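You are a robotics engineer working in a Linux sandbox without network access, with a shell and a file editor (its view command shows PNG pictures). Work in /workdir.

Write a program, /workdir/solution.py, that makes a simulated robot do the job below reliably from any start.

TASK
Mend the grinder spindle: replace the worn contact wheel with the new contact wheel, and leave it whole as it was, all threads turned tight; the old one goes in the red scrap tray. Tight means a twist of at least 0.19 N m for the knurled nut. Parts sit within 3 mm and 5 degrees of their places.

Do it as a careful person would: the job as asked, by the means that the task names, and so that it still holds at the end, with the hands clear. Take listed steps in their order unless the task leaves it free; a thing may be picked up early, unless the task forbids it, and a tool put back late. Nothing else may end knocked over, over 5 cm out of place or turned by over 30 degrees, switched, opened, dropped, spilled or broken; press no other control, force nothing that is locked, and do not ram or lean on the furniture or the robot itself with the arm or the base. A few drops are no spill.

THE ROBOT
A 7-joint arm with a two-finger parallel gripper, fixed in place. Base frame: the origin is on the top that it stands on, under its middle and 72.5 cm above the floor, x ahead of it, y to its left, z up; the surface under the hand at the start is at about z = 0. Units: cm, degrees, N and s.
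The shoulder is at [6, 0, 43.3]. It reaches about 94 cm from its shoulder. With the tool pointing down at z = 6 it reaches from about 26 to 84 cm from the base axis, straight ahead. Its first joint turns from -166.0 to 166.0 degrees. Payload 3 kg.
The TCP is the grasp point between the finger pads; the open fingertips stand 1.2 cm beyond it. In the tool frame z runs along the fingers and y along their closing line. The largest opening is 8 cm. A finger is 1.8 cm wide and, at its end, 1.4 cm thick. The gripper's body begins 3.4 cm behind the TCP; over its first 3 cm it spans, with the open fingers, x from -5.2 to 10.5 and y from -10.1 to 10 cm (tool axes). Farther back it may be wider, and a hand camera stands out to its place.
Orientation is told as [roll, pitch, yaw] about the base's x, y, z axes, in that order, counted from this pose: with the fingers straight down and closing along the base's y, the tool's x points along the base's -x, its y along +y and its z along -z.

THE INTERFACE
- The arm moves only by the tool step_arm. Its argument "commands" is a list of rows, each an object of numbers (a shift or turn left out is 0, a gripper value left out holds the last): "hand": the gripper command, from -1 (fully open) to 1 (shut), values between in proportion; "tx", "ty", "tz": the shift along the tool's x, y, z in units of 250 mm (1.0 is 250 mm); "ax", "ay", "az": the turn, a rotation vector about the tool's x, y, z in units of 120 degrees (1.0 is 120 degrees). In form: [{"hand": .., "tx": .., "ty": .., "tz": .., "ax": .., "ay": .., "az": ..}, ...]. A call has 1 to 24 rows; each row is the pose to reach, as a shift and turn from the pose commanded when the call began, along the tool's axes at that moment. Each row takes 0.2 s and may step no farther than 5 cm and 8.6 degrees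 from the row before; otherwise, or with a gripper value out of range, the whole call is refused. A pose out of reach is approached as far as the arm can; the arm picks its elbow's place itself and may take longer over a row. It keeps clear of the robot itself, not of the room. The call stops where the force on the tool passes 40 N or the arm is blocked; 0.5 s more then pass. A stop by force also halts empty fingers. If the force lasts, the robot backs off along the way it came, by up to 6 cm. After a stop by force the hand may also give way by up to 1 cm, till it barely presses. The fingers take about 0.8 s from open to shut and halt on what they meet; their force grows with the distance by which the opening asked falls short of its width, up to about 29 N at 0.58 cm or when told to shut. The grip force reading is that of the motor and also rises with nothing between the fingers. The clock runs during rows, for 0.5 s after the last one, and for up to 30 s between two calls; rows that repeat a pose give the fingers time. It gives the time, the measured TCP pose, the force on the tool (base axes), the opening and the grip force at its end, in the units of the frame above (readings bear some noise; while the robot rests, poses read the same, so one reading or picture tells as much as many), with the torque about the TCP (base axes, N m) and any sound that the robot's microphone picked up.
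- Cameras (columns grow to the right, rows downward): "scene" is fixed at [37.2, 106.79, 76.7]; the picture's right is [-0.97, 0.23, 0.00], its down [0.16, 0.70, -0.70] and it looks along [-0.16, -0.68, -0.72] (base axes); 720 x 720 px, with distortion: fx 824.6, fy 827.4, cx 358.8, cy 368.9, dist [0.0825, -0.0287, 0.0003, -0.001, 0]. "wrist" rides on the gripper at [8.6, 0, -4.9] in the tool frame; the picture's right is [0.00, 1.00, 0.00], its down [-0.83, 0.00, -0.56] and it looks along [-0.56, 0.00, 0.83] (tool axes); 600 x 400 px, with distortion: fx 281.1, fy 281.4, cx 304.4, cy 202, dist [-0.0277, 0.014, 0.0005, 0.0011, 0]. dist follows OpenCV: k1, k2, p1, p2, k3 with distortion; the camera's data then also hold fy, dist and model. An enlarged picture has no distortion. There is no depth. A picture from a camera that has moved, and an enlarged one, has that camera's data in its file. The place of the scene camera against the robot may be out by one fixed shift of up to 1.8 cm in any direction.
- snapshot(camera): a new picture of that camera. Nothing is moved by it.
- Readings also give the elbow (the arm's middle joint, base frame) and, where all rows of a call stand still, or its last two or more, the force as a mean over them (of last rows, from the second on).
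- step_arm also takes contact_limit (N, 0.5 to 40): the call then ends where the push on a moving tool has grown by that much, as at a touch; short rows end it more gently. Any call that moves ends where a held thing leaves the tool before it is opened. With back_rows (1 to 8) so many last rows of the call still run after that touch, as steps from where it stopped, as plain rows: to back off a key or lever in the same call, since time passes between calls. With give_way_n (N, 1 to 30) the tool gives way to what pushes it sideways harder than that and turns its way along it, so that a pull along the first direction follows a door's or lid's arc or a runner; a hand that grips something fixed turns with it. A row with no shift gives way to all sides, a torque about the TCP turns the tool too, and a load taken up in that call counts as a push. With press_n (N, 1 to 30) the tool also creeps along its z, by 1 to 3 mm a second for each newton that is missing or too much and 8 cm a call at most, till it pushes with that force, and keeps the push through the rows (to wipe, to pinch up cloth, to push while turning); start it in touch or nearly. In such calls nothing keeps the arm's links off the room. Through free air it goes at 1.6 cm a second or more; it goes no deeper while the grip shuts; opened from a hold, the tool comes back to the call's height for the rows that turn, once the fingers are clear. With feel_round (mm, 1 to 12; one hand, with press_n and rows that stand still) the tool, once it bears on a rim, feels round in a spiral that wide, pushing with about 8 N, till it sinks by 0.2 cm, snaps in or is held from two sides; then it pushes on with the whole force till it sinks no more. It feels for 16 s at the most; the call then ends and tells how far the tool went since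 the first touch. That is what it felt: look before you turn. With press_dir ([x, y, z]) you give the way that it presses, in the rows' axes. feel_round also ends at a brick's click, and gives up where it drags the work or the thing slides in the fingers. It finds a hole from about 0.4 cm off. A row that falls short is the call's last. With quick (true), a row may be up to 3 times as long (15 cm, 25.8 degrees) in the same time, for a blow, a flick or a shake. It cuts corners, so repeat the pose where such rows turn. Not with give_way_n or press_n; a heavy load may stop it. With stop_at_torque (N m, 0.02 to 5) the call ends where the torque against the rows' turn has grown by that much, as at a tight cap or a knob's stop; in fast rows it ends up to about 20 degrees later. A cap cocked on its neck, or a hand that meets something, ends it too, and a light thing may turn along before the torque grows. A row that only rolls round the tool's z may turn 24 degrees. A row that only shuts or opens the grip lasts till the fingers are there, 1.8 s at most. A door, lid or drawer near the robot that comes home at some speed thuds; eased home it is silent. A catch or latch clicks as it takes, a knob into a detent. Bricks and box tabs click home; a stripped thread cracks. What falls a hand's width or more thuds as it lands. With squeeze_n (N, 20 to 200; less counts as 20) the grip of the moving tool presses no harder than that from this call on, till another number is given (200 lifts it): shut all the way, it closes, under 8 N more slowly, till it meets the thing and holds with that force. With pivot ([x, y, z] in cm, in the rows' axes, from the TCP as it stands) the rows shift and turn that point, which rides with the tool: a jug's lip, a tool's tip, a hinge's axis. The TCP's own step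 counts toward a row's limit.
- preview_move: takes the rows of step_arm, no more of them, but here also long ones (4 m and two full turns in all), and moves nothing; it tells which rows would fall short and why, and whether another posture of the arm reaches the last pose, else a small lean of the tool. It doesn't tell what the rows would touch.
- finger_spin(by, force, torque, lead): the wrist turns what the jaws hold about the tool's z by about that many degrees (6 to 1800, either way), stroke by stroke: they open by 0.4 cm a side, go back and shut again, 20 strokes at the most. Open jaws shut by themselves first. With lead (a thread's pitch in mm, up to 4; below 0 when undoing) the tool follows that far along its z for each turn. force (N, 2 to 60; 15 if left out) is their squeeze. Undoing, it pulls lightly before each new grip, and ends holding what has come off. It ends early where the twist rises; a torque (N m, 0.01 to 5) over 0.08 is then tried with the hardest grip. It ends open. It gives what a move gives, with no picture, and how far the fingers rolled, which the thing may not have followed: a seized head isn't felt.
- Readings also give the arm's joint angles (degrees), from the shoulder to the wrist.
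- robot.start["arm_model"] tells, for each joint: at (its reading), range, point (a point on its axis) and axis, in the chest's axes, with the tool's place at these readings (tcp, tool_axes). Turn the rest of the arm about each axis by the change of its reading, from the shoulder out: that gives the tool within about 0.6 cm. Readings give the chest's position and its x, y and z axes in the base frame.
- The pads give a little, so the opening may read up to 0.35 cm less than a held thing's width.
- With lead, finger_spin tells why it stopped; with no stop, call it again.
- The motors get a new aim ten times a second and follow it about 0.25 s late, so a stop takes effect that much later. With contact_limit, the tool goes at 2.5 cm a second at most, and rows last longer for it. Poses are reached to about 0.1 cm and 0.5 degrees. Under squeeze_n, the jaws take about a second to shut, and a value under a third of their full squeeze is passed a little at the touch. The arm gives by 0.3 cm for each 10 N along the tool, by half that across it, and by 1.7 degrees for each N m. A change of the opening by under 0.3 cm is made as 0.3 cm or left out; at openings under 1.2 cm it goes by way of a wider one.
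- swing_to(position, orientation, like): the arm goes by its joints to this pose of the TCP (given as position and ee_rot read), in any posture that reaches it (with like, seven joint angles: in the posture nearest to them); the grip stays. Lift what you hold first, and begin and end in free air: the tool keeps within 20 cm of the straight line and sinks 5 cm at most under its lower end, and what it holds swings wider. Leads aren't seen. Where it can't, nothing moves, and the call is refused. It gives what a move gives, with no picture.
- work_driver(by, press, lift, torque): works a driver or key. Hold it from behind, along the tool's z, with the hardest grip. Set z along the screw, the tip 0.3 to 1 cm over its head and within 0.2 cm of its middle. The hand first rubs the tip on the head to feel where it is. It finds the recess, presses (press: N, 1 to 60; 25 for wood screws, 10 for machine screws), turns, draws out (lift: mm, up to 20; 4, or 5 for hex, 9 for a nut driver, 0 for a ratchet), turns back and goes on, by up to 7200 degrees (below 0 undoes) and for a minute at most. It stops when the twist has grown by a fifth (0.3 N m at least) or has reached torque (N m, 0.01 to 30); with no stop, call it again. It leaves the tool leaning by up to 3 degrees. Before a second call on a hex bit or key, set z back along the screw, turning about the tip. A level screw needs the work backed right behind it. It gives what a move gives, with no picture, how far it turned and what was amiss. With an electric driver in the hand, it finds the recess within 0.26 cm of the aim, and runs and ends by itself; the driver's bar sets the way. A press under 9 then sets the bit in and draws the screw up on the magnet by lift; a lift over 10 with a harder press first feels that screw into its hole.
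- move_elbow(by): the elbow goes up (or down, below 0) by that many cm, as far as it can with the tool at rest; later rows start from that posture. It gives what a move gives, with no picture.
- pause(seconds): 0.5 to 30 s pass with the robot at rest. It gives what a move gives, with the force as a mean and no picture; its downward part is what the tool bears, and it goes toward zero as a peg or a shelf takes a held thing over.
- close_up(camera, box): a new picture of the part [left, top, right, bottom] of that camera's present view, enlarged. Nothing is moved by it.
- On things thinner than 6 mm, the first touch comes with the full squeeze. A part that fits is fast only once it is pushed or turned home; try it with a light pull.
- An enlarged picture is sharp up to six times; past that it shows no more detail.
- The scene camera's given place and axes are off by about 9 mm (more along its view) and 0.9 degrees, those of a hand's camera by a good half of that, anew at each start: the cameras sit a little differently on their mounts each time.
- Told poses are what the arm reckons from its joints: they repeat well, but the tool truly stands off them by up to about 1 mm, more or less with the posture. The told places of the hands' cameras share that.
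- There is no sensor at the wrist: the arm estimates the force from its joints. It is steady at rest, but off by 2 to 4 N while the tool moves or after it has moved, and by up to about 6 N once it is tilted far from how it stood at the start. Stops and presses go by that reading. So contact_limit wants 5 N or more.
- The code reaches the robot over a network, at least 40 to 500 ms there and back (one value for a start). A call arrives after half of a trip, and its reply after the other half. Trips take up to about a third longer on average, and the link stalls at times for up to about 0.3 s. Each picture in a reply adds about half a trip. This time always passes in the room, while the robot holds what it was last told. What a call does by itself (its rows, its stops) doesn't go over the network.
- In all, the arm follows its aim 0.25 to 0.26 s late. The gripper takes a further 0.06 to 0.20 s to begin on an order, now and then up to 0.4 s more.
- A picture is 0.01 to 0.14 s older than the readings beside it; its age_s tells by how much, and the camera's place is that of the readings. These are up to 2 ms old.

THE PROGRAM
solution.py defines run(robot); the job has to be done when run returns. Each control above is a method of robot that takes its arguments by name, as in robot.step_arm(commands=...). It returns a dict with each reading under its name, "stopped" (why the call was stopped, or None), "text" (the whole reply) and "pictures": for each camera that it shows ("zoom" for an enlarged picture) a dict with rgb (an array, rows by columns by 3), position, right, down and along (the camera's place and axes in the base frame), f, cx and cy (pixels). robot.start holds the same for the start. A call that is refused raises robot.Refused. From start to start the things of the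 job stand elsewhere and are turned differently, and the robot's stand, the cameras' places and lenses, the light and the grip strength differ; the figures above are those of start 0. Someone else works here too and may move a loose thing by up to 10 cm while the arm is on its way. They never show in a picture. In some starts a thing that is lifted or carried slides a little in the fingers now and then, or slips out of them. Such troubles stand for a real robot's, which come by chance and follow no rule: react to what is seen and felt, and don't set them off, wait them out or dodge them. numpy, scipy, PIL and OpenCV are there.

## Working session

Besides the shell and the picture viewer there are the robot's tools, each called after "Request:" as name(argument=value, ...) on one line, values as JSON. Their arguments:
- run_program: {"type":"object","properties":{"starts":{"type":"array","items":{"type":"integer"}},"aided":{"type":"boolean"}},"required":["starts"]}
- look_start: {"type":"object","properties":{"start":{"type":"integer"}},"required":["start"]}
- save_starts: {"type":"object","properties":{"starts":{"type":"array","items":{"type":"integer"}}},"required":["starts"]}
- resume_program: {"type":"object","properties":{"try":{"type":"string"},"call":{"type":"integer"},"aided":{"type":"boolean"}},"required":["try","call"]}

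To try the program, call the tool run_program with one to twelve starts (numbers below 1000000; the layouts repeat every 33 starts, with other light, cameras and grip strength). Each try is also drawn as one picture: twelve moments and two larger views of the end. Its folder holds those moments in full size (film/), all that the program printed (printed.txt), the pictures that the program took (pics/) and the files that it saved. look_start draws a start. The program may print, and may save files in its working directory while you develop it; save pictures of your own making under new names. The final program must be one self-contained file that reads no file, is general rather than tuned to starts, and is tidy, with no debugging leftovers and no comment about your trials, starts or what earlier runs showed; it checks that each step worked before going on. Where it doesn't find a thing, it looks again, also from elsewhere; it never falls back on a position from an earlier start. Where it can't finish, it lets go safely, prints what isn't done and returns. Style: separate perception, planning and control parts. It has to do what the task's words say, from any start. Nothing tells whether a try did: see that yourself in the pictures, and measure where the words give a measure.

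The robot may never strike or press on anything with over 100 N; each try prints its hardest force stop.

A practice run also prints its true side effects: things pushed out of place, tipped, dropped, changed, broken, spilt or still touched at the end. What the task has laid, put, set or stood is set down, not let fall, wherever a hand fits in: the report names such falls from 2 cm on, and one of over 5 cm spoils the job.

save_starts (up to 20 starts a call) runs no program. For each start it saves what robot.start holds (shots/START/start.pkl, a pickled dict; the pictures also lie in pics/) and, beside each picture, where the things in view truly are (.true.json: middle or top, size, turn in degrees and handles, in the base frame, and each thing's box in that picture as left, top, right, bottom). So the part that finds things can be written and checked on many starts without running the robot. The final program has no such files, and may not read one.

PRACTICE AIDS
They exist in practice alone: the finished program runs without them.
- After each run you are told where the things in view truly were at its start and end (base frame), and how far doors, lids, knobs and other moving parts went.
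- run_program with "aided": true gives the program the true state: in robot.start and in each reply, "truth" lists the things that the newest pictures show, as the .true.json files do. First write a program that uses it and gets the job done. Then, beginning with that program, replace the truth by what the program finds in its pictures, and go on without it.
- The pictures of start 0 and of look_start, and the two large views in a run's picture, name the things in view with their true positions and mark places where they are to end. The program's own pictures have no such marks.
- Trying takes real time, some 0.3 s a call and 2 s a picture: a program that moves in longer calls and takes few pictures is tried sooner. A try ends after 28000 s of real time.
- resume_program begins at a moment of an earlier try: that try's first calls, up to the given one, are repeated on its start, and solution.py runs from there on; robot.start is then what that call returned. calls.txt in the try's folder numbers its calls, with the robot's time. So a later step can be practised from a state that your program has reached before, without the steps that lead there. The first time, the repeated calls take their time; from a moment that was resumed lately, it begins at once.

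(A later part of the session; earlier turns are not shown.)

Request:
run_program(starts=[33,34,35,36,37,38,39,40,41,42,43,44])

```text
start 33: the program ran to its end; ended at 794 s after 318 calls; force stops 0; side effects: none; picture: runs/048_start33/film.png
truly, at the start (base frame, cm): new contact wheel middle [2.1, 33.2, 2.0], turned -125.0 degrees; clamp flange middle [20.3, 43.3, 8.0], turned -135.0 degrees; spacer sleeve middle [20.3, 43.3, 9.3], turned -135.0 degrees; knurled nut middle [20.3, 43.3, 10.9], turned -135.0 degrees; thread cap middle [20.3, 43.3, 13.1], turned -135.0 degrees; worn contact wheel middle [20.3, 43.3, 5.4], turned -135.0 degrees; red scrap tray top [43.7, 62.4, 0.4], turned -135.0 degrees; leaflet middle [41.7, 29.8, 13.3], turned -138.0 degrees
truly, at the end (base frame, cm): new contact wheel middle [20.3, 43.2, 5.4], turned -150.0 degrees; clamp flange middle [20.3, 43.3, 8.0], turned -134.0 degrees; spacer sleeve middle [20.4, 43.3, 9.3], turned -104.0 degrees; knurled nut middle [20.3, 43.3, 10.9], turned -95.0 degrees; thread cap middle [20.3, 43.3, 13.1], turned -135.0 degrees; worn contact wheel middle [43.3, 62.0, 2.4], turned -48.0 degrees; red scrap tray top [43.7, 62.4, 0.4], turned -135.0 degrees; leaflet middle [41.7, 29.8, 13.3], turned -138.0 degrees; red scrap tray middle [43.7, 62.4, 1.5], turned -135.0 degrees

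start 34: the program ran to its end; ended at 14 s after 14 calls; force stops 0; side effects: none; picture: runs/048_start34/film.png
truly, at the start (base frame, cm): new contact wheel middle [3.4, 36.9, 2.0], turned -129.0 degrees; clamp flange middle [20.3, 43.3, 8.0], turned -135.0 degrees; spacer sleeve middle [20.3, 43.3, 9.3], turned -135.0 degrees; knurled nut middle [20.3, 43.3, 10.9], turned -135.0 degrees; thread cap middle [20.3, 43.3, 13.1], turned -135.0 degrees; worn contact wheel middle [20.3, 43.3, 5.4], turned -135.0 degrees; red scrap tray top [43.7, 62.4, 0.4], turned -135.0 degrees
truly, at the end (base frame, cm): new contact wheel middle [3.4, 36.9, 2.0], turned -129.0 degrees; clamp flange middle [20.3, 43.3, 8.0], turned -135.0 degrees; spacer sleeve middle [20.3, 43.3, 9.3], turned -135.0 degrees; knurled nut middle [20.3, 43.3, 10.9], turned -135.0 degrees; thread cap middle [20.3, 43.3, 13.1], turned -135.0 degrees; worn contact wheel middle [20.3, 43.3, 5.4], turned -135.0 degrees; red scrap tray top [43.7, 62.4, 0.4], turned -135.0 degrees

start 35: the program ran to its end; ended at 860 s after 316 calls; force stops 0; side effects: none; picture: runs/048_start35/film.png
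truly, at the start (base frame, cm): new contact wheel middle [31.1, -6.3, 2.0], turned 107.0 degrees; clamp flange middle [39.7, -23.9, 8.0], turned 135.0 degrees; spacer sleeve middle [39.7, -23.9, 9.3], turned 135.0 degrees; knurled nut middle [39.7, -23.9, 10.9], turned 135.0 degrees; thread cap middle [39.7, -23.9, 13.1], turned 135.0 degrees; worn contact wheel middle [39.7, -23.9, 5.4], turned 135.0 degrees; red scrap tray top [58.8, -47.2, 0.4], turned 135.0 degrees
truly, at the end (base frame, cm): new contact wheel middle [39.7, -23.9, 5.4], turned 87.0 degrees; clamp flange middle [39.7, -23.9, 8.0], turned 135.0 degrees; spacer sleeve middle [39.8, -23.9, 9.3], turned 165.0 degrees; knurled nut middle [39.7, -23.9, 10.9], turned 128.0 degrees; thread cap middle [39.7, -23.9, 13.1], turned 134.0 degrees; worn contact wheel middle [58.8, -47.2, 2.4], turned -131.0 degrees; red scrap tray top [58.8, -47.2, 0.4], turned 135.0 degrees; leaflet middle [13.0, -41.4, 13.3], turned 122.0 degrees; red scrap tray middle [58.8, -47.2, 1.5], turned 135.0 degrees

start 36: the program ran to its end; ended at 856 s after 311 calls; force stops 0; side effects: none; picture: runs/048_start36/film.png
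truly, at the start (base frame, cm): new contact wheel middle [22.4, 11.5, 2.0], turned -115.0 degrees; clamp flange middle [34.5, 29.1, 8.0], turned -135.0 degrees; spacer sleeve middle [34.5, 29.1, 9.3], turned -135.0 degrees; knurled nut middle [34.5, 29.1, 10.9], turned -135.0 degrees; thread cap middle [34.5, 29.1, 13.1], turned -135.0 degrees; worn contact wheel middle [34.5, 29.1, 5.4], turned -135.0 degrees; red scrap tray top [57.8, 48.2, 0.4], turned -135.0 degrees; leaflet middle [49.0, 5.5, 13.3], turned -142.0 degrees
truly, at the end (base frame, cm): new contact wheel middle [34.5, 29.1, 5.4], turned -124.0 degrees; clamp flange middle [34.5, 29.2, 8.0], turned -135.0 degrees; spacer sleeve middle [34.5, 29.2, 9.3], turned -134.0 degrees; knurled nut middle [34.5, 29.1, 10.9], turned 30.0 degrees; thread cap middle [34.5, 29.1, 13.1], turned -135.0 degrees; worn contact wheel middle [58.0, 48.2, 2.4], turned -38.0 degrees; red scrap tray top [57.8, 48.2, 0.4], turned -135.0 degrees; leaflet middle [49.0, 5.5, 13.3], turned -142.0 degrees; red scrap tray middle [57.8, 48.2, 1.5], turned -135.0 degrees

start 37: the program ran to its end; ended at 796 s after 302 calls; force stops 0; side effects: none; picture: runs/048_start37/film.png
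truly, at the start (base frame, cm): new contact wheel middle [16.3, 22.4, 2.0], turned -104.0 degrees; clamp flange middle [27.4, 36.2, 8.0], turned -135.0 degrees; spacer sleeve middle [27.4, 36.2, 9.3], turned -135.0 degrees; knurled nut middle [27.4, 36.2, 10.9], turned -135.0 degrees; thread cap middle [27.4, 36.2, 13.1], turned -135.0 degrees; worn contact wheel middle [27.4, 36.2, 5.4], turned -135.0 degrees; red scrap tray top [50.7, 55.3, 0.4], turned -135.0 degrees
truly, at the end (base frame, cm): new contact wheel middle [27.4, 36.2, 5.4], turned -70.0 degrees; clamp flange middle [27.4, 36.3, 8.0], turned -115.0 degrees; spacer sleeve middle [27.5, 36.2, 9.3], turned -136.0 degrees; knurled nut middle [27.4, 36.2, 10.9], turned -137.0 degrees; thread cap middle [27.4, 36.2, 13.1], turned -135.0 degrees; worn contact wheel middle [50.8, 55.1, 2.4], turned -43.0 degrees; red scrap tray top [50.7, 55.3, 0.4], turned -135.0 degrees; leaflet middle [53.7, 19.9, 13.3], turned -138.0 degrees; red scrap tray middle [50.7, 55.3, 1.5], turned -135.0 degrees

start 38: the program ran to its end; ended at 850 s after 314 calls; force stops 0; side effects: none; picture: runs/048_start38/film.png
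truly, at the start (base frame, cm): new contact wheel middle [29.0, 8.0, 2.0], turned 20.0 degrees; clamp flange middle [41.6, 22.1, 8.0], turned -135.0 degrees; spacer sleeve middle [41.6, 22.1, 9.3], turned -135.0 degrees; knurled nut middle [41.6, 22.1, 10.9], turned -135.0 degrees; thread cap middle [41.6, 22.1, 13.1], turned -135.0 degrees; worn contact wheel middle [41.6, 22.1, 5.4], turned -135.0 degrees; red scrap tray top [64.9, 41.2, 0.4], turned -135.0 degrees
truly, at the end (base frame, cm): new contact wheel middle [41.5, 22.1, 5.4], turned 33.0 degrees; clamp flange middle [41.6, 22.1, 8.0], turned -126.0 degrees; spacer sleeve middle [41.5, 22.1, 9.3], turned -134.0 degrees; knurled nut middle [41.6, 22.1, 10.9], turned -135.0 degrees; thread cap middle [41.6, 22.1, 13.1], turned -135.0 degrees; worn contact wheel middle [64.8, 41.1, 2.4], turned -32.0 degrees; red scrap tray top [64.9, 41.2, 0.4], turned -135.0 degrees; red scrap tray middle [64.9, 41.2, 1.5], turned -135.0 degrees; leaflet middle [77.3, 9.3, 13.3], turned -131.0 degrees

start 39: the program ran to its end; ended at 902 s after 359 calls; force stops 0; side effects: none; picture: runs/048_start39/film.png
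truly, at the start (base frame, cm): new contact wheel middle [44.2, 8.6, 2.0], turned 134.0 degrees; clamp flange middle [46.8, -9.8, 8.0], turned 135.0 degrees; spacer sleeve middle [46.8, -9.8, 9.3], turned 135.0 degrees; knurled nut middle [46.8, -9.8, 10.9], turned 135.0 degrees; thread cap middle [46.8, -9.8, 13.1], turned 135.0 degrees; worn contact wheel middle [46.8, -9.8, 5.4], turned 135.0 degrees; red scrap tray top [65.9, -33.1, 0.4], turned 135.0 degrees; leaflet middle [23.6, -35.6, 13.3], turned 134.0 degrees; red scrap tray middle [65.9, -33.1, 1.5], turned 135.0 degrees
truly, at the end (base frame, cm): new contact wheel middle [46.8, -9.7, 5.4], turned 108.0 degrees; clamp flange middle [46.8, -9.8, 8.0], turned 151.0 degrees; spacer sleeve middle [46.9, -9.8, 9.3], turned 160.0 degrees; knurled nut middle [46.8, -9.8, 10.9], turned 134.0 degrees; thread cap middle [46.8, -9.8, 13.1], turned 136.0 degrees; worn contact wheel middle [65.9, -33.3, 2.4], turned -141.0 degrees; red scrap tray top [65.9, -33.1, 0.4], turned 135.0 degrees; leaflet middle [23.6, -35.6, 13.3], turned 134.0 degrees; red scrap tray middle [65.9, -33.1, 1.5], turned 135.0 degrees

start 40: the program ran to its end; ended at 801 s after 307 calls; force stops 0; side effects: none; picture: runs/048_start40/film.png
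truly, at the start (base frame, cm): new contact wheel middle [19.1, -18.5, 2.0], turned 75.0 degrees; clamp flange middle [11.2, -35.0, 8.0], turned 90.0 degrees; spacer sleeve middle [11.2, -35.0, 9.3], turned 90.0 degrees; knurled nut middle [11.2, -35.0, 10.9], turned 90.0 degrees; thread cap middle [11.2, -35.0, 13.1], turned 90.0 degrees; worn contact wheel middle [11.2, -35.0, 5.4], turned 90.0 degrees; red scrap tray top [8.2, -65.0, 0.4], turned 90.0 degrees; leaflet middle [-19.3, -42.8, 13.3], turned 88.0 degrees; red scrap tray middle [8.2, -65.0, 1.5], turned 90.0 degrees
truly, at the end (base frame, cm): new contact wheel middle [11.2, -35.0, 5.4], turned 49.0 degrees; clamp flange middle [11.2, -35.0, 8.0], turned 107.0 degrees; spacer sleeve middle [11.2, -35.0, 9.3], turned 76.0 degrees; knurled nut middle [11.2, -35.0, 10.9], turned 82.0 degrees; thread cap middle [11.2, -35.0, 13.1], turned 89.0 degrees; worn contact wheel middle [8.0, -65.0, 2.4], turned 179.0 degrees; red scrap tray top [8.2, -65.0, 0.4], turned 90.0 degrees; leaflet middle [-19.3, -42.8, 13.3], turned 88.0 degrees; red scrap tray middle [8.2, -65.0, 1.5], turned 90.0 degrees

start 41: the program ran to its end; ended at 773 s after 306 calls; force stops 0; side effects: none; picture: runs/048_start41/film.png
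truly, at the start (base frame, cm): new contact wheel middle [23.0, -6.5, 2.0], turned 157.0 degrees; clamp flange middle [43.3, -13.3, 8.0], turned 135.0 degrees; spacer sleeve middle [43.3, -13.3, 9.3], turned 135.0 degrees; knurled nut middle [43.3, -13.3, 10.9], turned 135.0 degrees; thread cap middle [43.3, -13.3, 13.1], turned 135.0 degrees; worn contact wheel middle [43.3, -13.3, 5.4], turned 135.0 degrees; red scrap tray top [62.4, -36.6, 0.4], turned 135.0 degrees; leaflet middle [35.4, -44.7, 13.3], turned 143.0 degrees
truly, at the end (base frame, cm): new contact wheel middle [43.2, -13.3, 5.4], turned 178.0 degrees; clamp flange middle [43.3, -13.3, 8.0], turned 135.0 degrees; spacer sleeve middle [43.3, -13.3, 9.3], turned 135.0 degrees; knurled nut middle [43.3, -13.3, 10.9], turned -40.0 degrees; thread cap middle [43.3, -13.3, 13.1], turned 135.0 degrees; worn contact wheel middle [62.4, -36.8, 2.4], turned -138.0 degrees; red scrap tray top [62.4, -36.6, 0.4], turned 135.0 degrees; leaflet middle [35.4, -44.7, 13.3], turned 143.0 degrees; red scrap tray middle [62.4, -36.6, 1.5], turned 135.0 degrees

start 42: the program ran to its end; ended at 786 s after 350 calls; force stops 0; side effects: none; picture: runs/048_start42/film.png
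truly, at the start (base frame, cm): new contact wheel middle [27.6, 7.6, 2.0], turned -158.0 degrees; clamp flange middle [45.0, 16.2, 8.0], turned 180.0 degrees; spacer sleeve middle [45.0, 16.2, 9.3], turned 180.0 degrees; knurled nut middle [45.0, 16.2, 10.9], turned 180.0 degrees; thread cap middle [45.0, 16.2, 13.1], turned 180.0 degrees; worn contact wheel middle [45.0, 16.2, 5.4], turned 180.0 degrees; red scrap tray top [75.0, 13.2, 0.4], turned 180.0 degrees
truly, at the end (base frame, cm): new contact wheel middle [45.0, 16.2, 5.4], turned -136.0 degrees; clamp flange middle [45.0, 16.2, 8.0], turned -177.0 degrees; spacer sleeve middle [45.0, 16.2, 9.3], turned -99.0 degrees; knurled nut middle [45.0, 16.2, 10.9], turned 7.0 degrees; thread cap middle [45.0, 16.2, 13.1], turned 179.0 degrees; worn contact wheel middle [75.1, 13.1, 2.4], turned -92.0 degrees; red scrap tray top [75.0, 13.2, 0.4], turned 180.0 degrees; leaflet middle [42.6, -16.4, 13.3], turned -171.0 degrees; red scrap tray middle [75.0, 13.2, 1.5], turned 180.0 degrees

start 43: the program ran to its end; ended at 746 s after 303 calls; force stops 0; side effects: none; picture: runs/048_start43/film.png
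truly, at the start (base frame, cm): new contact wheel middle [25.3, 5.9, 2.0], turned -175.0 degrees; clamp flange middle [45.0, 6.2, 8.0], turned 180.0 degrees; spacer sleeve middle [45.0, 6.2, 9.3], turned 180.0 degrees; knurled nut middle [45.0, 6.2, 10.9], turned 180.0 degrees; thread cap middle [45.0, 6.2, 13.1], turned 180.0 degrees; worn contact wheel middle [45.0, 6.2, 5.4], turned 180.0 degrees; red scrap tray top [75.0, 3.2, 0.4], turned 180.0 degrees; leaflet middle [62.5, -19.7, 13.3], turned -174.0 degrees; red scrap tray middle [75.0, 3.2, 1.5], turned 180.0 degrees
truly, at the end (base frame, cm): new contact wheel middle [45.0, 6.2, 5.4], turned 167.0 degrees; clamp flange middle [45.0, 6.2, 8.0], turned 180.0 degrees; spacer sleeve middle [45.0, 6.2, 9.3], turned -160.0 degrees; knurled nut middle [45.0, 6.2, 10.9], turned -17.0 degrees; thread cap middle [45.0, 6.2, 13.1], turned -180.0 degrees; worn contact wheel middle [75.0, 3.2, 2.4], turned -87.0 degrees; red scrap tray top [75.0, 3.2, 0.4], turned 180.0 degrees; leaflet middle [62.5, -19.7, 13.3], turned -174.0 degrees; red scrap tray middle [75.0, 3.2, 1.5], turned 180.0 degrees

start 44: the program ran to its end; ended at 794 s after 345 calls; force stops 0; side effects: none; picture: runs/048_start44/film.png
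truly, at the start (base frame, cm): new contact wheel middle [37.9, 2.9, 2.0], turned -13.0 degrees; clamp flange middle [46.8, -16.8, 8.0], turned 135.0 degrees; spacer sleeve middle [46.8, -16.8, 9.3], turned 135.0 degrees; knurled nut middle [46.8, -16.8, 10.9], turned 135.0 degrees; thread cap middle [46.8, -16.8, 13.1], turned 135.0 degrees; worn contact wheel middle [46.8, -16.8, 5.4], turned 135.0 degrees; red scrap tray top [65.9, -40.2, 0.4], turned 135.0 degrees
truly, at the end (base frame, cm): new contact wheel middle [46.8, -16.8, 5.4], turned -41.0 degrees; clamp flange middle [46.8, -16.8, 8.0], turned 135.0 degrees; spacer sleeve middle [46.9, -16.8, 9.3], turned 126.0 degrees; knurled nut middle [46.8, -16.8, 10.9], turned -60.0 degrees; thread cap middle [46.8, -16.8, 13.1], turned 135.0 degrees; worn contact wheel middle [65.8, -40.0, 2.4], turned -137.0 degrees; red scrap tray top [65.9, -40.2, 0.4], turned 135.0 degrees; leaflet middle [21.0, -33.1, 13.3], turned 140.0 degrees; red scrap tray middle [65.9, -40.2, 1.5], turned 135.0 degrees
```

```bash
cd /workdir; ls runs/048_start34 runs/048_start34/pics; cat runs/048_start34/log.txt; cat runs/048_start34/printed.txt; cat runs/048_start34/calls.txt; wc -l dev/p*.py
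```

```text
runs/048_start34:
calls.txt
film
film.png
log.txt
pics
printed.txt
solution.py
v001.pkl
v002.pkl
v003.pkl

runs/048_start34/pics:
000_scene.json
000_scene.png
000_wrist.json
000_wrist.png
001_scene.json
001_scene.png
004_wrist.json
004_wrist.png
007_scene.json
007_scene.png
009_wrist.json
009_wrist.png
011_scene.json
011_scene.png
013_wrist.json
013_wrist.png
   [step_arm 3.9 [-4.81, 33.78, 33.95] F[-1.6, 0.0, -0.7] w8.0 roll None  ["out of reach, approached as far as the arm can: row 3 (row 3: the arm would meet the robot's body; short by 2.8 cm and 7.0 degrees)"]]
   3.9 find_spindle() -> ([20.22 42.68],.,.) @[-4.81 33.78 33.95] w8.0 q0.00 v1
   [step_arm 5.7 [-4.84, 33.77, 33.95] F[-1.5, 0.3, -0.4] w8.0 roll None  ["out of reach, approached as far as the arm can: row 1 (row 1: the arm would meet the robot's body; short by 1.3 cm and 4.0 degrees)"]]
survey: the arm did not get there (out of reach)
   [step_arm 7.6 [-4.84, 33.77, 33.95] F[-1.4, 0.2, -0.8] w8.0 roll None  ["out of reach, approached as far as the arm can: row 1 (row 1: the arm would meet the robot's body; short by 1.5 cm and 4.0 degrees)"]]
   7.6 find_spindle() -> ([20.22 42.67],.,.) @[-4.84 33.77 33.95] w8.0 q0.00 v2
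   [step_arm 9.5 [-4.84, 33.77, 33.95] F[-1.4, 0.2, -0.6] w8.0 roll None  ["out of reach, approached as far as the arm can: row 1 (row 1: the arm would meet the robot's body; short by 1.3 cm and 4.0 degrees)"]]
survey: the arm did not get there (out of reach)
   [step_arm 11.3 [-4.84, 33.77, 33.95] F[-1.5, 0.1, -0.7] w8.0 roll None  ["out of reach, approached as far as the arm can: row 1 (row 1: the arm would meet the robot's body; short by 1.5 cm and 4.0 degrees)"]]
  11.3 find_spindle() -> ([20.21 42.67],.,.) @[-4.84 33.77 33.95] w8.0 q0.00 v3
   [step_arm 13.2 [-4.84, 33.77, 33.95] F[-1.6, 0.3, -0.9] w8.0 roll None  ["out of reach, approached as far as the arm can: row 1 (row 1: the arm would meet the robot's body; short by 1.3 cm and 4.0 degrees)"]]
survey: the arm did not get there (out of reach)
Stopped: the bench could not be surveyed. Not done: remove the thread cap, remove the knurled nut, remove the spacer sleeve, remove the clamp flange, scrap the worn contact wheel, install the new contact wheel, install the clamp flange, install the spacer sleeve, install the knurled nut, install the thread cap.
1 0.1 s snapshot
2 1.8 s step_arm
3 3.9 s step_arm
4 4.1 s snapshot
5 5.7 s step_arm
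6 5.9 s snapshot
7 7.6 s step_arm
8 7.9 s snapshot
9 9.5 s step_arm
10 9.7 s snapshot
11 11.3 s step_arm
12 11.6 s snapshot
13 13.2 s step_arm
14 14.2 s step_arm
  167 dev/p0_head.py
  331 dev/p1_perception.py
  251 dev/p2_planning.py
  184 dev/p3_control.py
  500 dev/p4_job.py
 1433 total
```

```bash
cd /workdir; cat dev/p0_head.py dev/p1_perception.py
```

```text
"""Replace the contact wheel of the grinder spindle.

The cap, nut, sleeve and flange are taken off and parked on the bench, the worn wheel goes into the
scrap tray, the new wheel onto the shaft, and the rest goes back on in reverse order.  The shaft is
longer than the fingers, so the flange and the wheels are held with the hand leaning, which lets
the shaft pass between the gripper's body and its camera.

Units: cm, degrees, N; all places are in the robot's base frame, with the bench top at z = 0.
"""
from contextlib import suppress
from dataclasses import dataclass, replace
from itertools import islice, product

import cv2
import numpy as np
from scipy.optimize import least_squares
from scipy.spatial.transform import Rotation


class Trouble(Exception):
    """The job cannot be finished."""


class Setback(Trouble):
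    """A step failed, and may be tried again."""


# ======================================================================================
# The parts and the hand
# ======================================================================================

@dataclass(frozen=True)
class Shape:
    """A body of revolution, with heights counted from its foot."""
    rings: tuple        # what it is made of: (inner radius, outer radius, bottom, top)
    edges: tuple = ()   # its sharp circular edges: (radius, height)
    marks: tuple = ()   # circles that show a colour (+1) or lack it (-1): (colour, radius, height, sign)

    @property
    def radius(self):
        return max(ring[1] for ring in self.rings)

    @property
    def height(self):
        return max(ring[3] for ring in self.rings)

    @property
    def reversible(self):
        return len(self.rings) == 1

    @property
    def own_marks(self):
        return [mark for mark in self.marks if mark[3] > 0]

    def raised(self, by):
        return Shape(tuple((a, b, low + by, high + by) for a, b, low, high in self.rings),
                     tuple((r, z + by) for r, z in self.edges),
                     tuple((c, r, z + by, s) for c, r, z, s in self.marks))

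    def __add__(self, other):
        return Shape(self.rings + other.rings, self.edges + other.edges, self.marks + other.marks)


def collar(colour, bore, radius, height):
    return Shape(((bore, radius, 0.0, height),),
                 ((radius, 0.0), (radius, height), (bore, height), (bore, 0.0)),
                 ((colour, 0.8 * radius, height, 1), (colour, 0.8 * radius, 0.1, 1),
                  (colour, radius + 0.6 * height + 0.3, height / 2, -1)))


def wheel(colour):
    return Shape(((1.025, 2.1, 0.0, 4.0), (2.1, 4.8, 0.0, 0.6), (4.8, 6.5, 0.0, 2.5)),
                 ((1.025, 4.0), (2.1, 4.0), (5.2, 2.5), (4.8, 2.5)),
                 ((colour, 5.5, 2.5, 1), (colour, 5.95, 2.5, 1), (colour, 4.4, 2.5, -1), (colour, 8.6, 1.5, -1)))


@dataclass(frozen=True)
class Part:
    name: str
    shape: Shape
    seat: float     # height of its foot on the spindle
    width: float    # diameter where it is gripped
    grip: float     # height of the TCP above its foot
    lean: float     # how far the hand leans to hold it
    slack: float = 2.2      # how much wider the fingers open for it

    @property
    def opening(self):
        return min(self.width + self.slack, 7.8)


CAP_SHAPE = Shape(((0.0, 1.2, 0.0, 1.6), (0.0, 1.0, 1.6, 1.8), (0.0, 0.8, 1.8, 2.0)),
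                  ((0.65, 0.0), (1.2, 0.0), (1.2, 1.6), (0.8, 2.0)),
                  (("red", 0.7, 1.7, 1), ("red", 0.9, 0.2, 1), ("red", 2.6, 1.0, -1)))
CAP = Part("thread cap", CAP_SHAPE, 12.1, 2.4, 1.4, 0.0)
NUT = Part("knurled nut", collar("black", 0.64, 2.1, 1.6), 10.08, 4.2, 1.4, 0.0)
SLEEVE = Part("spacer sleeve", collar("brass", 1.025, 1.6, 1.4), 8.6, 3.2, 1.4, 0.0)
FLANGE = Part("clamp flange", collar("blue", 1.025, 2.6, 1.2), 7.4, 5.2, 1.62, 45.0)
WORN_WHEEL = Part("worn contact wheel", wheel("brown"), 3.4, 4.2, 3.3, 45.0)
NEW_WHEEL = Part("new contact wheel", wheel("orange"), 3.4, 4.2, 3.3, 45.0)

STACK = (WORN_WHEEL, FLANGE, SLEEVE, NUT, CAP)      # from the bottom up

STUD_TOP = 13.05
SPINDLE_BASE = Shape(((0.0, 7.8, 0.0, 1.4), (0.0, 3.6, 0.0, 3.4)))
SHAFT = Shape(((0.0, 1.0, 0.0, 9.5), (0.0, 0.6, 9.5, 12.9)), ((0.5, STUD_TOP),))
THREAD_PITCH_MM = 1.75
THREAD_START = 11.15            # the nut's foot, where it meets its thread
NUT_TORQUE = 0.24               # N m that the nut has to withstand
NUT_TORQUE_SNUG = 0.35          # N m that it is given after that, if the grip allows
TRAY = Shape(((0.0, 13.0, 0.0, 3.0),))
TRAY_SIDE = 19.0
TRAY_FLOOR = 0.4

SHOULDER = np.array([6.0, 0.0, 43.3])
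WRIST_LENGTH = 20.7             # from the TCP back along the tool
WRIST_OFFSET = 8.8              # and from there to the end of the forearm
WRIST_NEAREST = 24.0            # which should keep this far from the shoulder
PLAIN_POSTURE = (15.0, 0.0, 100.0, 0.0, 95.0, 0.0)          # of the joints after the first
STAND_CORNERS = np.array([[-24.0, -13.0], [13.0, 21.0]])    # the plate that the robot stands on
STAND_TOP = 10.0
TOOL_DOWN = np.diag([-1.0, 1.0, -1.0])
TRAVEL_HEIGHT = 17.8            # of the TCP: the empty hand clears the spindle
SKIM_HEIGHT = 15.6              # of the TCP: its fingertips only just do
LOWEST_HEIGHT = 1.4             # of the TCP: its fingertips only just clear the bench
HEADROOM = 1.0                  # between a carried part and what it passes over
LITTLE_THINGS_TOP = 1.7         # a carried part keeps above this anywhere on the bench
PARKING_RANGE = 35.0            # from the spindle
LOOKOUT_HEIGHT = 34.0           # of the TCP: the hand clears all that stands on the bench
SWING_HEIGHT = 40.0             # of the TCP: it still does when the arm moves by its joints


def spindle_with(parts):
    return sum((part.shape.raised(part.seat) for part in parts), SHAFT)


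def tool_axes(yaw, lean):
    """The tool's axes with its camera side raised by `lean`; at yaw 0 the camera is on the -x side."""
    return (Rotation.from_euler("z", yaw, degrees=True).as_matrix() @ TOOL_DOWN
            @ Rotation.from_euler("y", lean, degrees=True).as_matrix())


def tipping(pose):
    """A thing's pose is the place of its foot and the turn (about x and y, radians) that tips it."""
    return Rotation.from_rotvec([pose[3], pose[4], 0.0])


def posed(points, pose):
    return tipping(pose).apply(points) + pose[:3]


def heading(yaw):
    return np.array([np.cos(np.radians(yaw)), np.sin(np.radians(yaw))])


def bearing(xy):
    """The direction in which a place lies from the arm's first joint."""
    return float(np.degrees(np.arctan2(xy[1] - SHOULDER[1], xy[0] - SHOULDER[0])))


def finger_boxes(opening, margin=0.0):
    """The corners of boxes that hold the fingers, in tool axes."""
    pieces = (((1.25 + margin, 0.0, 1.45), (-0.65 - margin, 0.0, 1.45)),
              ((-0.65, 0.9, 1.6), (-2.2, 1.5, 2.7)), ((-2.0, 0.8, 2.8), (-3.4, 0.8, 2.8)))
    return [np.array([(x, side * (opening / 2 + y), z) for z, inner, outer in piece
                      for y in (inner - margin, outer + margin) for x in (-0.95 - margin, 0.95 + margin)])
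            for piece in pieces for side in (-1, 1)]


# ======================================================================================
# Perception
# ======================================================================================

def tints(rgb):
    """Per pixel: log(red / green), log(blue / green) and log brightness."""
    logs = np.log(cv2.GaussianBlur(rgb.astype(np.float32), (0, 0), 1.0) + 4.0)
    return np.dstack([logs[..., 0] - logs[..., 1], logs[..., 2] - logs[..., 1], logs.mean(axis=2)])


def bench_tint(rgb):
    """The tint of the bench: the greenest of those that fill a good share of the picture."""
    pixels = tints(rgb).reshape(-1, 3)[::3]
    pixels = pixels[pixels[:, 2] > 3.3]
    counts, reds, blues = np.histogram2d(pixels[:, 0], pixels[:, 1], bins=80, range=[[-1.3, 0.7], [-1, 1]])
    counts = cv2.GaussianBlur(counts, (0, 0), 1.0)
    peaks = np.argwhere((counts == cv2.dilate(counts, np.ones((5, 5)))) & (counts > 0.12 * counts.max()))
    red, blue = min(((reds[i], blues[j]) for i, j in peaks), key=sum)
    near = np.hypot(pixels[:, 0] - red - 0.0125, pixels[:, 1] - blue - 0.0125) < 0.05
    return np.median(pixels[near], axis=0)


def ramp(values, low, high):
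    return np.clip((values - low) / (high - low), 0.0, 1.0)


# How surely a pixel has a colour, from its tint less that of the bench.
COLOURS = {
    "bench": lambda r, b, v: ramp(np.hypot(r, b), 0.13, 0.08) * ramp(v, -1.2, -0.9),
    "pale": lambda r, b, v: ramp(np.hypot(r, b), 0.1, 0.15) * ramp(v, -0.05, 0.15),
    "red": lambda r, b, v: ramp(r, 0.5, 0.7) * ramp(b, -0.3, -0.15),
    "orange": lambda r, b, v: ramp(r, 0.55, 0.7) * ramp(b, -0.1, -0.25),
    "brown": lambda r, b, v: ramp(r, 0.27, 0.37) * ramp(r, 0.8, 0.65) * ramp(b, 0.1, 0.03) * ramp(b, -0.45, -0.3),
    "blue": lambda r, b, v: ramp(b - r, 0.35, 0.55),
    "brass": lambda r, b, v: ramp(b, -0.2, -0.35) * ramp(r, 0.1, 0.2) * ramp(r, 0.75, 0.6),
    "black": lambda r, b, v: (np.maximum(ramp(v, 0.35, 0.15) * ramp(r + b, 0.1, 0.2), ramp(v, -0.8, -1.1))
                              * ramp(abs(r - b), 0.3, 0.2) * ramp(r, 0.45, 0.35)),
}


class View:
    """A picture and its camera.  `mount` is how the camera truly sits against its told place: a
    turn (radians) and a shift, in its own axes.  `cover` holds boxes, as corners, that hide things."""

    def __init__(self, picture, bench, mount=np.zeros(6), cover=()):
        self.picture = picture
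        self.rgb = cv2.GaussianBlur(picture["rgb"].astype(np.float32), (0, 0), 0.8)
        self.tint = tints(picture["rgb"]) - bench.astype(np.float32)
        self.cover = cover
        self.colours = {}
        self.set_mount(mount)

    def set_mount(self, mount):
        self.origin, self.axes = self.place(mount)
        self.open = np.ones(self.rgb.shape[:2], np.float32)
        for corners in self.cover:
            cv2.fillConvexPoly(self.open, cv2.convexHull(self.project(corners).round().astype(np.int32)), 0.0)

    def place(self, mount):
        told = np.array([self.picture[k] for k in ("right", "down", "along")], float).T
        return self.picture["position"] + told @ mount[3:], told @ Rotation.from_rotvec(mount[:3]).as_matrix()

    def project(self, points, mount=None):
        origin, axes = (self.origin, self.axes) if mount is None else self.place(mount)
        local = (points - origin) @ axes
        depth = np.maximum(local[..., 2], 0.5)
        x, y = np.clip(local[..., 0] / depth, -3, 3), np.clip(local[..., 1] / depth, -3, 3)
        k1, k2, p1, p2, k3 = self.picture.get("dist", np.zeros(5))
        r2 = np.minimum(x * x + y * y, 2.0)
        gain = 1 + r2 * (k1 + r2 * (k2 + r2 * k3))
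        x, y = x * gain + 2 * p1 * x * y + p2 * (r2 + 2 * x * x), y * gain + p1 * (r2 + 2 * y * y) + 2 * p2 * x * y
        return np.stack([self.picture["cx"] + self.picture["f"] * x,
                         self.picture["cy"] + self.picture.get("fy", self.picture["f"]) * y], axis=-1)

    def colour(self, name):
        if name not in self.colours:
            self.colours[name] = COLOURS[name](*np.moveaxis(self.tint, 2, 0)).astype(np.float32)
        return self.colours[name]

    @staticmethod
    def sample(image, pixels):
        """The image at an array of pixels (rows by columns by 2); 0 outside it."""
        return cv2.remap(image, pixels.astype(np.float32), None, cv2.INTER_LINEAR, borderMode=cv2.BORDER_CONSTANT)


def circle(radius, height, count):
    angles = (np.arange(count) + 0.5) * 2 * np.pi / count
    return np.c_[radius * np.cos(angles), radius * np.sin(angles), np.full(count, height)]


def outline(shape, spare):
    """Points all around a shape, that far out from it."""
    return np.vstack([circle(outer + spare, z, 24) for _, outer, low, high in shape.rings
                      for z in (low - spare, high + spare)])


def extent(shape, pose):
    """The heights of the shape's lowest and highest points."""
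    heights = posed(outline(shape, 0.0), pose)[:, 2]
    return heights.min(), heights.max()


def grid(centre, half, step):
    """The (x, y) of a square grid, rows by columns by 2."""
    offsets = np.arange(-int(half / step), int(half / step) + 1) * step
    return np.dstack(np.meshgrid(centre[0] + offsets, centre[1] + offsets))


def colour_scores(view, marks, feet, tips=np.eye(3)):
    """For each foot (x, y, z), with its turn: how well the colours around it match the marks, up to 1."""
    shown, lacking = [], []
    for colour, radius, height, sign in marks:
        pixels = view.project(feet[:, None] + circle(radius, height, 16) @ np.swapaxes(tips, -1, -2))
        seen = view.sample(view.open, pixels)
        share = (view.sample(view.colour(colour), pixels) * seen).sum(axis=1) / np.maximum(seen.sum(axis=1), 9)
        (shown if sign > 0 else lacking).append(share)
    return np.mean(shown, axis=0) - (np.mean(lacking, axis=0) if lacking else 0.0)


def search(view, shape, centre, half, height=0.0):
    """The best place for the shape's colours within a square, standing at that height: (xy, score)."""
    places = grid(centre, half, max(0.3, half / 80))
    flat = places.reshape(-1, 2)
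    scores = colour_scores(view, shape.marks, np.c_[flat, np.full(len(flat), height)])
    best = flat[cv2.GaussianBlur(scores.reshape(places.shape[:2]), (0, 0), 0.8).argmax()]
    flat = grid(best, 0.4 * shape.radius + 0.5, 0.1).reshape(-1, 2)
    scores = colour_scores(view, shape.marks, np.c_[flat, np.full(len(flat), height)])
    weights = np.maximum(scores - scores.max() + 0.06, 0.0)
    return weights @ flat / weights.sum(), float(scores.max())


def sightings(view, shape, feet):
    """For each foot: how much it looks as if the shape lay there, any way up, with the bench around it."""
    bench = colour_scores(view, [("bench", shape.radius + 4.5, 0.0, 1)], feet)
    return colour_scores(view, shape.marks, feet) * ramp(bench, 0.05, 0.35)


def find_tray(view, centre, half, least=100.0):
    """The middle of the red square that best fits what the view shows near a place, or None where
    under `least` square cm of it are seen."""
    step = 0.25
    places = grid(centre, half + TRAY_SIDE, step)
    pixels = view.project(np.dstack([places, np.full(places.shape[:2], TRAY.height - 0.5)]))
    red, bench = (view.sample(view.colour(name) * view.open, pixels) for name in ("red", "bench"))
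    offsets = grid((0, 0), 0.75 * TRAY_SIDE, step)
    distance = np.linalg.norm(places - centre, axis=2)
    fits = []
    for yaw in range(0, 90, 5):
        square = np.maximum(abs(offsets @ heading(yaw)), abs(offsets @ heading(yaw + 90))) < TRAY_SIDE / 2
        reds, bare = (cv2.filter2D(image, -1, square * step ** 2, borderType=cv2.BORDER_CONSTANT)
                      for image in (red, bench))
        score = np.where(distance < half, reds - bare - 0.05 * distance, -np.inf)
        best = np.unravel_index(score.argmax(), score.shape)
        fits.append((score[best], reds[best], bare[best], places[best]))
    _, reds, bare, xy = max(fits, key=lambda fit: fit[0])
    return xy if reds > least and bare < 0.25 * reds else None


def visible_edges(view, shape, pose):
    """Points on the shape's edges that the view shows, and their tangents, in the shape's axes."""
    points = np.vstack([circle(r, z, int(30 + 14 * r)) for r, z in shape.edges])
    eye = tipping(pose).inv().apply(view.origin - pose[:3])
    rays = (eye - points) / np.linalg.norm(eye - points, axis=1, keepdims=True)
    along = points[:, None] + rays[:, None] * np.geomspace(0.08, 12.0, 70)[:, None]
    r, z = np.hypot(along[..., 0], along[..., 1]), along[..., 2]
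    hidden = np.zeros(len(points), bool)
    for inner, outer, low, high in shape.rings:
        hidden |= ((r > inner + 0.01) & (r < outer - 0.01) & (z > low) & (z < high)).any(axis=1)
    hidden |= view.sample(view.open, view.project(posed(points, pose))[None])[0] < 0.99
    points = points[~hidden]
    return points, np.c_[-points[:, 1], points[:, 0], np.zeros(len(points))] / np.hypot(*points.T[:2])[:, None]


@dataclass
class Matches:
    """Edge points of a shape, with the picture's edges that lie nearest to them."""
    view: View
    points: np.ndarray
    pixels: np.ndarray
    normals: np.ndarray     # across the edge, scaled so that a miss comes out in cm
    weights: np.ndarray

    def misses(self, pose, mount=None):
        return ((self.view.project(posed(self.points, pose), mount) - self.pixels) * self.normals).sum(axis=1)


def match_edges(view, shape, pose, reach):
    """Pair the shape's edges with the clearest edge of the picture within `reach` cm of each."""
    points, tangents = visible_edges(view, shape, pose)
    if len(points) < 20:
        return None
    world = posed(points, pose)
    pixels = view.project(world)
    along = view.project(posed(points + 0.01 * tangents, pose)) - pixels
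    normals = along[:, ::-1] * [1, -1] / np.linalg.norm(along, axis=1, keepdims=True)
    scale = view.picture["f"] / np.maximum((world - view.origin) @ view.axes[:, 2], 1.0)
    span = max(3.0, reach * np.median(scale))
    steps = np.arange(-span - 1, span + 1.01, 0.5)
    across = pixels[:, None] + steps[:, None] * normals[:, None]
    sideways = normals[:, None, ::-1] * [1, -1]
    profile = sum(view.sample(view.rgb, across + k * sideways) for k in (-2, -1, 0, 1, 2)) / 5
    usable = cv2.erode(view.sample(view.open, across), np.ones((1, 7)))[:, 2:-2] > 0.99
    strength = np.linalg.norm(profile[:, 4:] - profile[:, :-4], axis=2) * usable
    strength /= np.sqrt(profile.mean(axis=(1, 2)) + 20.0)[:, None]
    steps = steps[2:-2]
    peaks = np.pad((strength[:, 1:-1] >= strength[:, :-2]) & (strength[:, 1:-1] > strength[:, 2:]), ((0, 0), (1, 1)))
    best = (np.minimum(strength, 2.0) * peaks * np.exp(-(steps / span) ** 2)).argmax(axis=1)
    rows = np.arange(len(points))
    weights = ramp(strength[rows, best] * peaks[rows, best], 0.25, 1.2)
    return Matches(view, points, pixels + steps[best, None] * normals, normals / scale[:, None], weights)


def fit_shape(views, shape, pose, freedom, reach=0.4):
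    """Move the shape along the rows of `freedom` (each a typical change of its pose) till its edges
    lie on those of the pictures.  Gives the pose and the share of the edges that were then found."""
    def misses(amounts):
        return np.concatenate([m.weights * m.misses(start + amounts @ freedom) / (span / 4) for m in matches]
                              + [0.5 * amounts])

    start = pose = np.asarray(pose, float)
    found = np.zeros(len(freedom))
    for span in (reach, reach, reach / 2, reach / 2, 0.1, 0.07):
        matches = [m for m in (match_edges(view, shape, pose, span) for view in views) if m]
        if not matches:
            return start, 0.0
        found = least_squares(misses, found, loss="cauchy", max_nfev=12).x
        pose = start + found @ freedom
    hits = np.concatenate([(np.abs(m.misses(pose)) < 0.045) * m.weights for m in matches])
    return pose, float(hits.sum() / max(len(hits), 50))


UPRIGHT = np.eye(5)[:3] * 0.4                   # the freedom of a thing that stands level
LOOSE = np.diag([0.4, 0.4, 0.4, 0.2, 0.2])      # and of one that lies anyhow


def fit_loose(views, shape, middle):
    """The pose of a shape that lies any way up with its middle near a place, and how well it fits.
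    From each of many turns, its colours lead to a rough pose and its edges to the exact one."""
    def colours(marks, poses):
        tips = Rotation.from_rotvec(np.c_[poses[:, 3:], np.zeros(len(poses))]).as_matrix()
        return np.mean([colour_scores(view, marks, poses[:, :3], tips) for view in views], axis=0)

    scatter = max(1.2, shape.radius / 2) * np.random.default_rng(0).normal(0.0, (1, 1, 1.5, 0.15, 0.15), (400, 5))
    best = (None, 0.0)
    for tilt, count in ((0, 1), (178, 1), (90, 16), (30, 8), (60, 12), (135, 8)):
        for turn in circle(np.radians(tilt), 0.0, count):
            pose = np.r_[middle - Rotation.from_rotvec(turn).apply([0, 0, shape.height / 2]), turn[:2]]
            for spread in (1.0, 0.4, 0.15, 0.06):
                poses = pose + spread * scatter
                pose = poses[np.argsort(-colours(shape.marks, poses))[:8]].mean(axis=0)
            pose, quality = fit_shape(views, shape, pose, LOOSE, reach=0.5)
            if quality > best[1] and extent(shape, pose)[0] > -0.25 and colours(shape.own_marks, pose[None])[0] > 0.5:
                best = (pose, quality)
        if best[1] > 0.8 and tilt:
            break
    return best


def calibrate(views, shape, poses):
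    """From views of one fixed shape, and where each puts it: the camera's mount and the shape's foot."""
    def misses(x):
        return np.concatenate([m.weights * m.misses(np.r_[x[6:], 0, 0], x[:6]) / (span / 4) for m in matches]
                              + [x[:3] / 0.003, x[3:6] / 0.2, x[8:] / 0.01])

    x = np.r_[np.zeros(6), np.mean(poses, axis=0)[:2], 0.0]
    for span in (0.12, 0.25, 0.12, 0.07):
        matches = [m for m in (match_edges(v, shape, p, span) for v, p in zip(views, poses)) if m]
        x = least_squares(misses, x, loss="soft_l1", x_scale="jac", max_nfev=25).x
        poses = [np.r_[x[6:], 0, 0]] * len(views)
        for view in views:
            view.set_mount(x[:6])
    agreement = min(np.mean((np.abs(m.misses(poses[0])) < 0.08) * m.weights) for m in matches)
    return x[:6], x[6:], float(agreement)


def fit_held(view, part, tcp, yaw):
    """The pose of a part between the fingers, and how well it fits.  It may have slid or rocked."""
    ahead, across = np.r_[heading(yaw), 0.0], np.r_[heading(yaw + 90), 0.0]
    freedom = np.array([[*ahead * 0.4, 0, 0], [*across * 0.1, 0, 0], [0, 0, 0.4, 0, 0],
                        [0, 0, 0, *across[:2] * 0.1], [0, 0, 0, *ahead[:2] * 0.005]])
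    best = (None, 0.0)
    for out, down, rock in sorted(product((0, -0.4, 0.4), (0, 0.45, 0.9), (0, -0.25, 0.25)), key=np.count_nonzero):
        foot = tcp + Rotation.from_rotvec(across * rock).apply([0, 0, -part.grip - down]) + ahead * out
        fit = fit_shape([view], part.shape, [*foot, *across[:2] * rock], freedom, reach=0.3)
        best = max(best, fit, key=lambda f: f[1])
        if best[1] > 0.75:
            break
    return best


class Eyes:
    """Takes pictures and turns them into views."""

    def __init__(self, robot, arm):
        self.robot, self.arm = robot, arm
        self.mount = np.zeros(6)
        self.margin = 0.6           # around the fingers' outline, while the mount is not known
        self.bench = None
        told = robot.start["pictures"]["wrist"]
        self.lens = dict(told, position=arm.axes.T @ (told["position"] - arm.position),
                         **{k: arm.axes.T @ told[k] for k in ("right", "down", "along")})

    def scene(self):
        picture = self.robot.snapshot(camera="scene")["pictures"]["scene"]
        return View(picture, bench_tint(picture["rgb"]))

    def wide(self, held=None):
        """The hand camera's whole picture, less the part that is held.  The first one has to show
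        a good deal of the bench."""
        picture = self.robot.snapshot(camera="wrist")["pictures"]["wrist"]
        if self.bench is None:
            self.bench = bench_tint(picture["rgb"])
        hull = [outline(held.shape, 0.3) + self.arm.position - [0, 0, held.grip]] if held else []
        return self.hand_view(picture, hull)

    def close(self, foot, shape, spare=0.8, cover=()):
        """The hand camera's picture, enlarged around a shape that is expected at that place."""
        around = (outline(shape, spare) + foot - self.arm.position) @ self.arm.axes
        pixels = View(self.lens, self.bench, self.mount).project(around)
        size = np.array(self.lens["rgb"].shape[1::-1])
        low, high = np.clip(pixels.min(axis=0), 0, size), np.clip(pixels.max(axis=0), 0, size)
        half = size / 2 * np.clip(((high - low) / size).max(), 0.3, 1.0)
        middle = np.clip((low + high) / 2, half, size - half)
        box = [int(v) for v in (*(middle - half), *(middle + half))]
        return self.hand_view(self.robot.close_up(camera="wrist", box=box)["pictures"]["zoom"], cover)

    def hand_view(self, picture, cover=()):
        fingers = [self.arm.position + box @ self.arm.axes.T for box in finger_boxes(self.arm.opening, self.margin)]
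        return View(picture, self.bench, self.mount, [*fingers, *cover])
```

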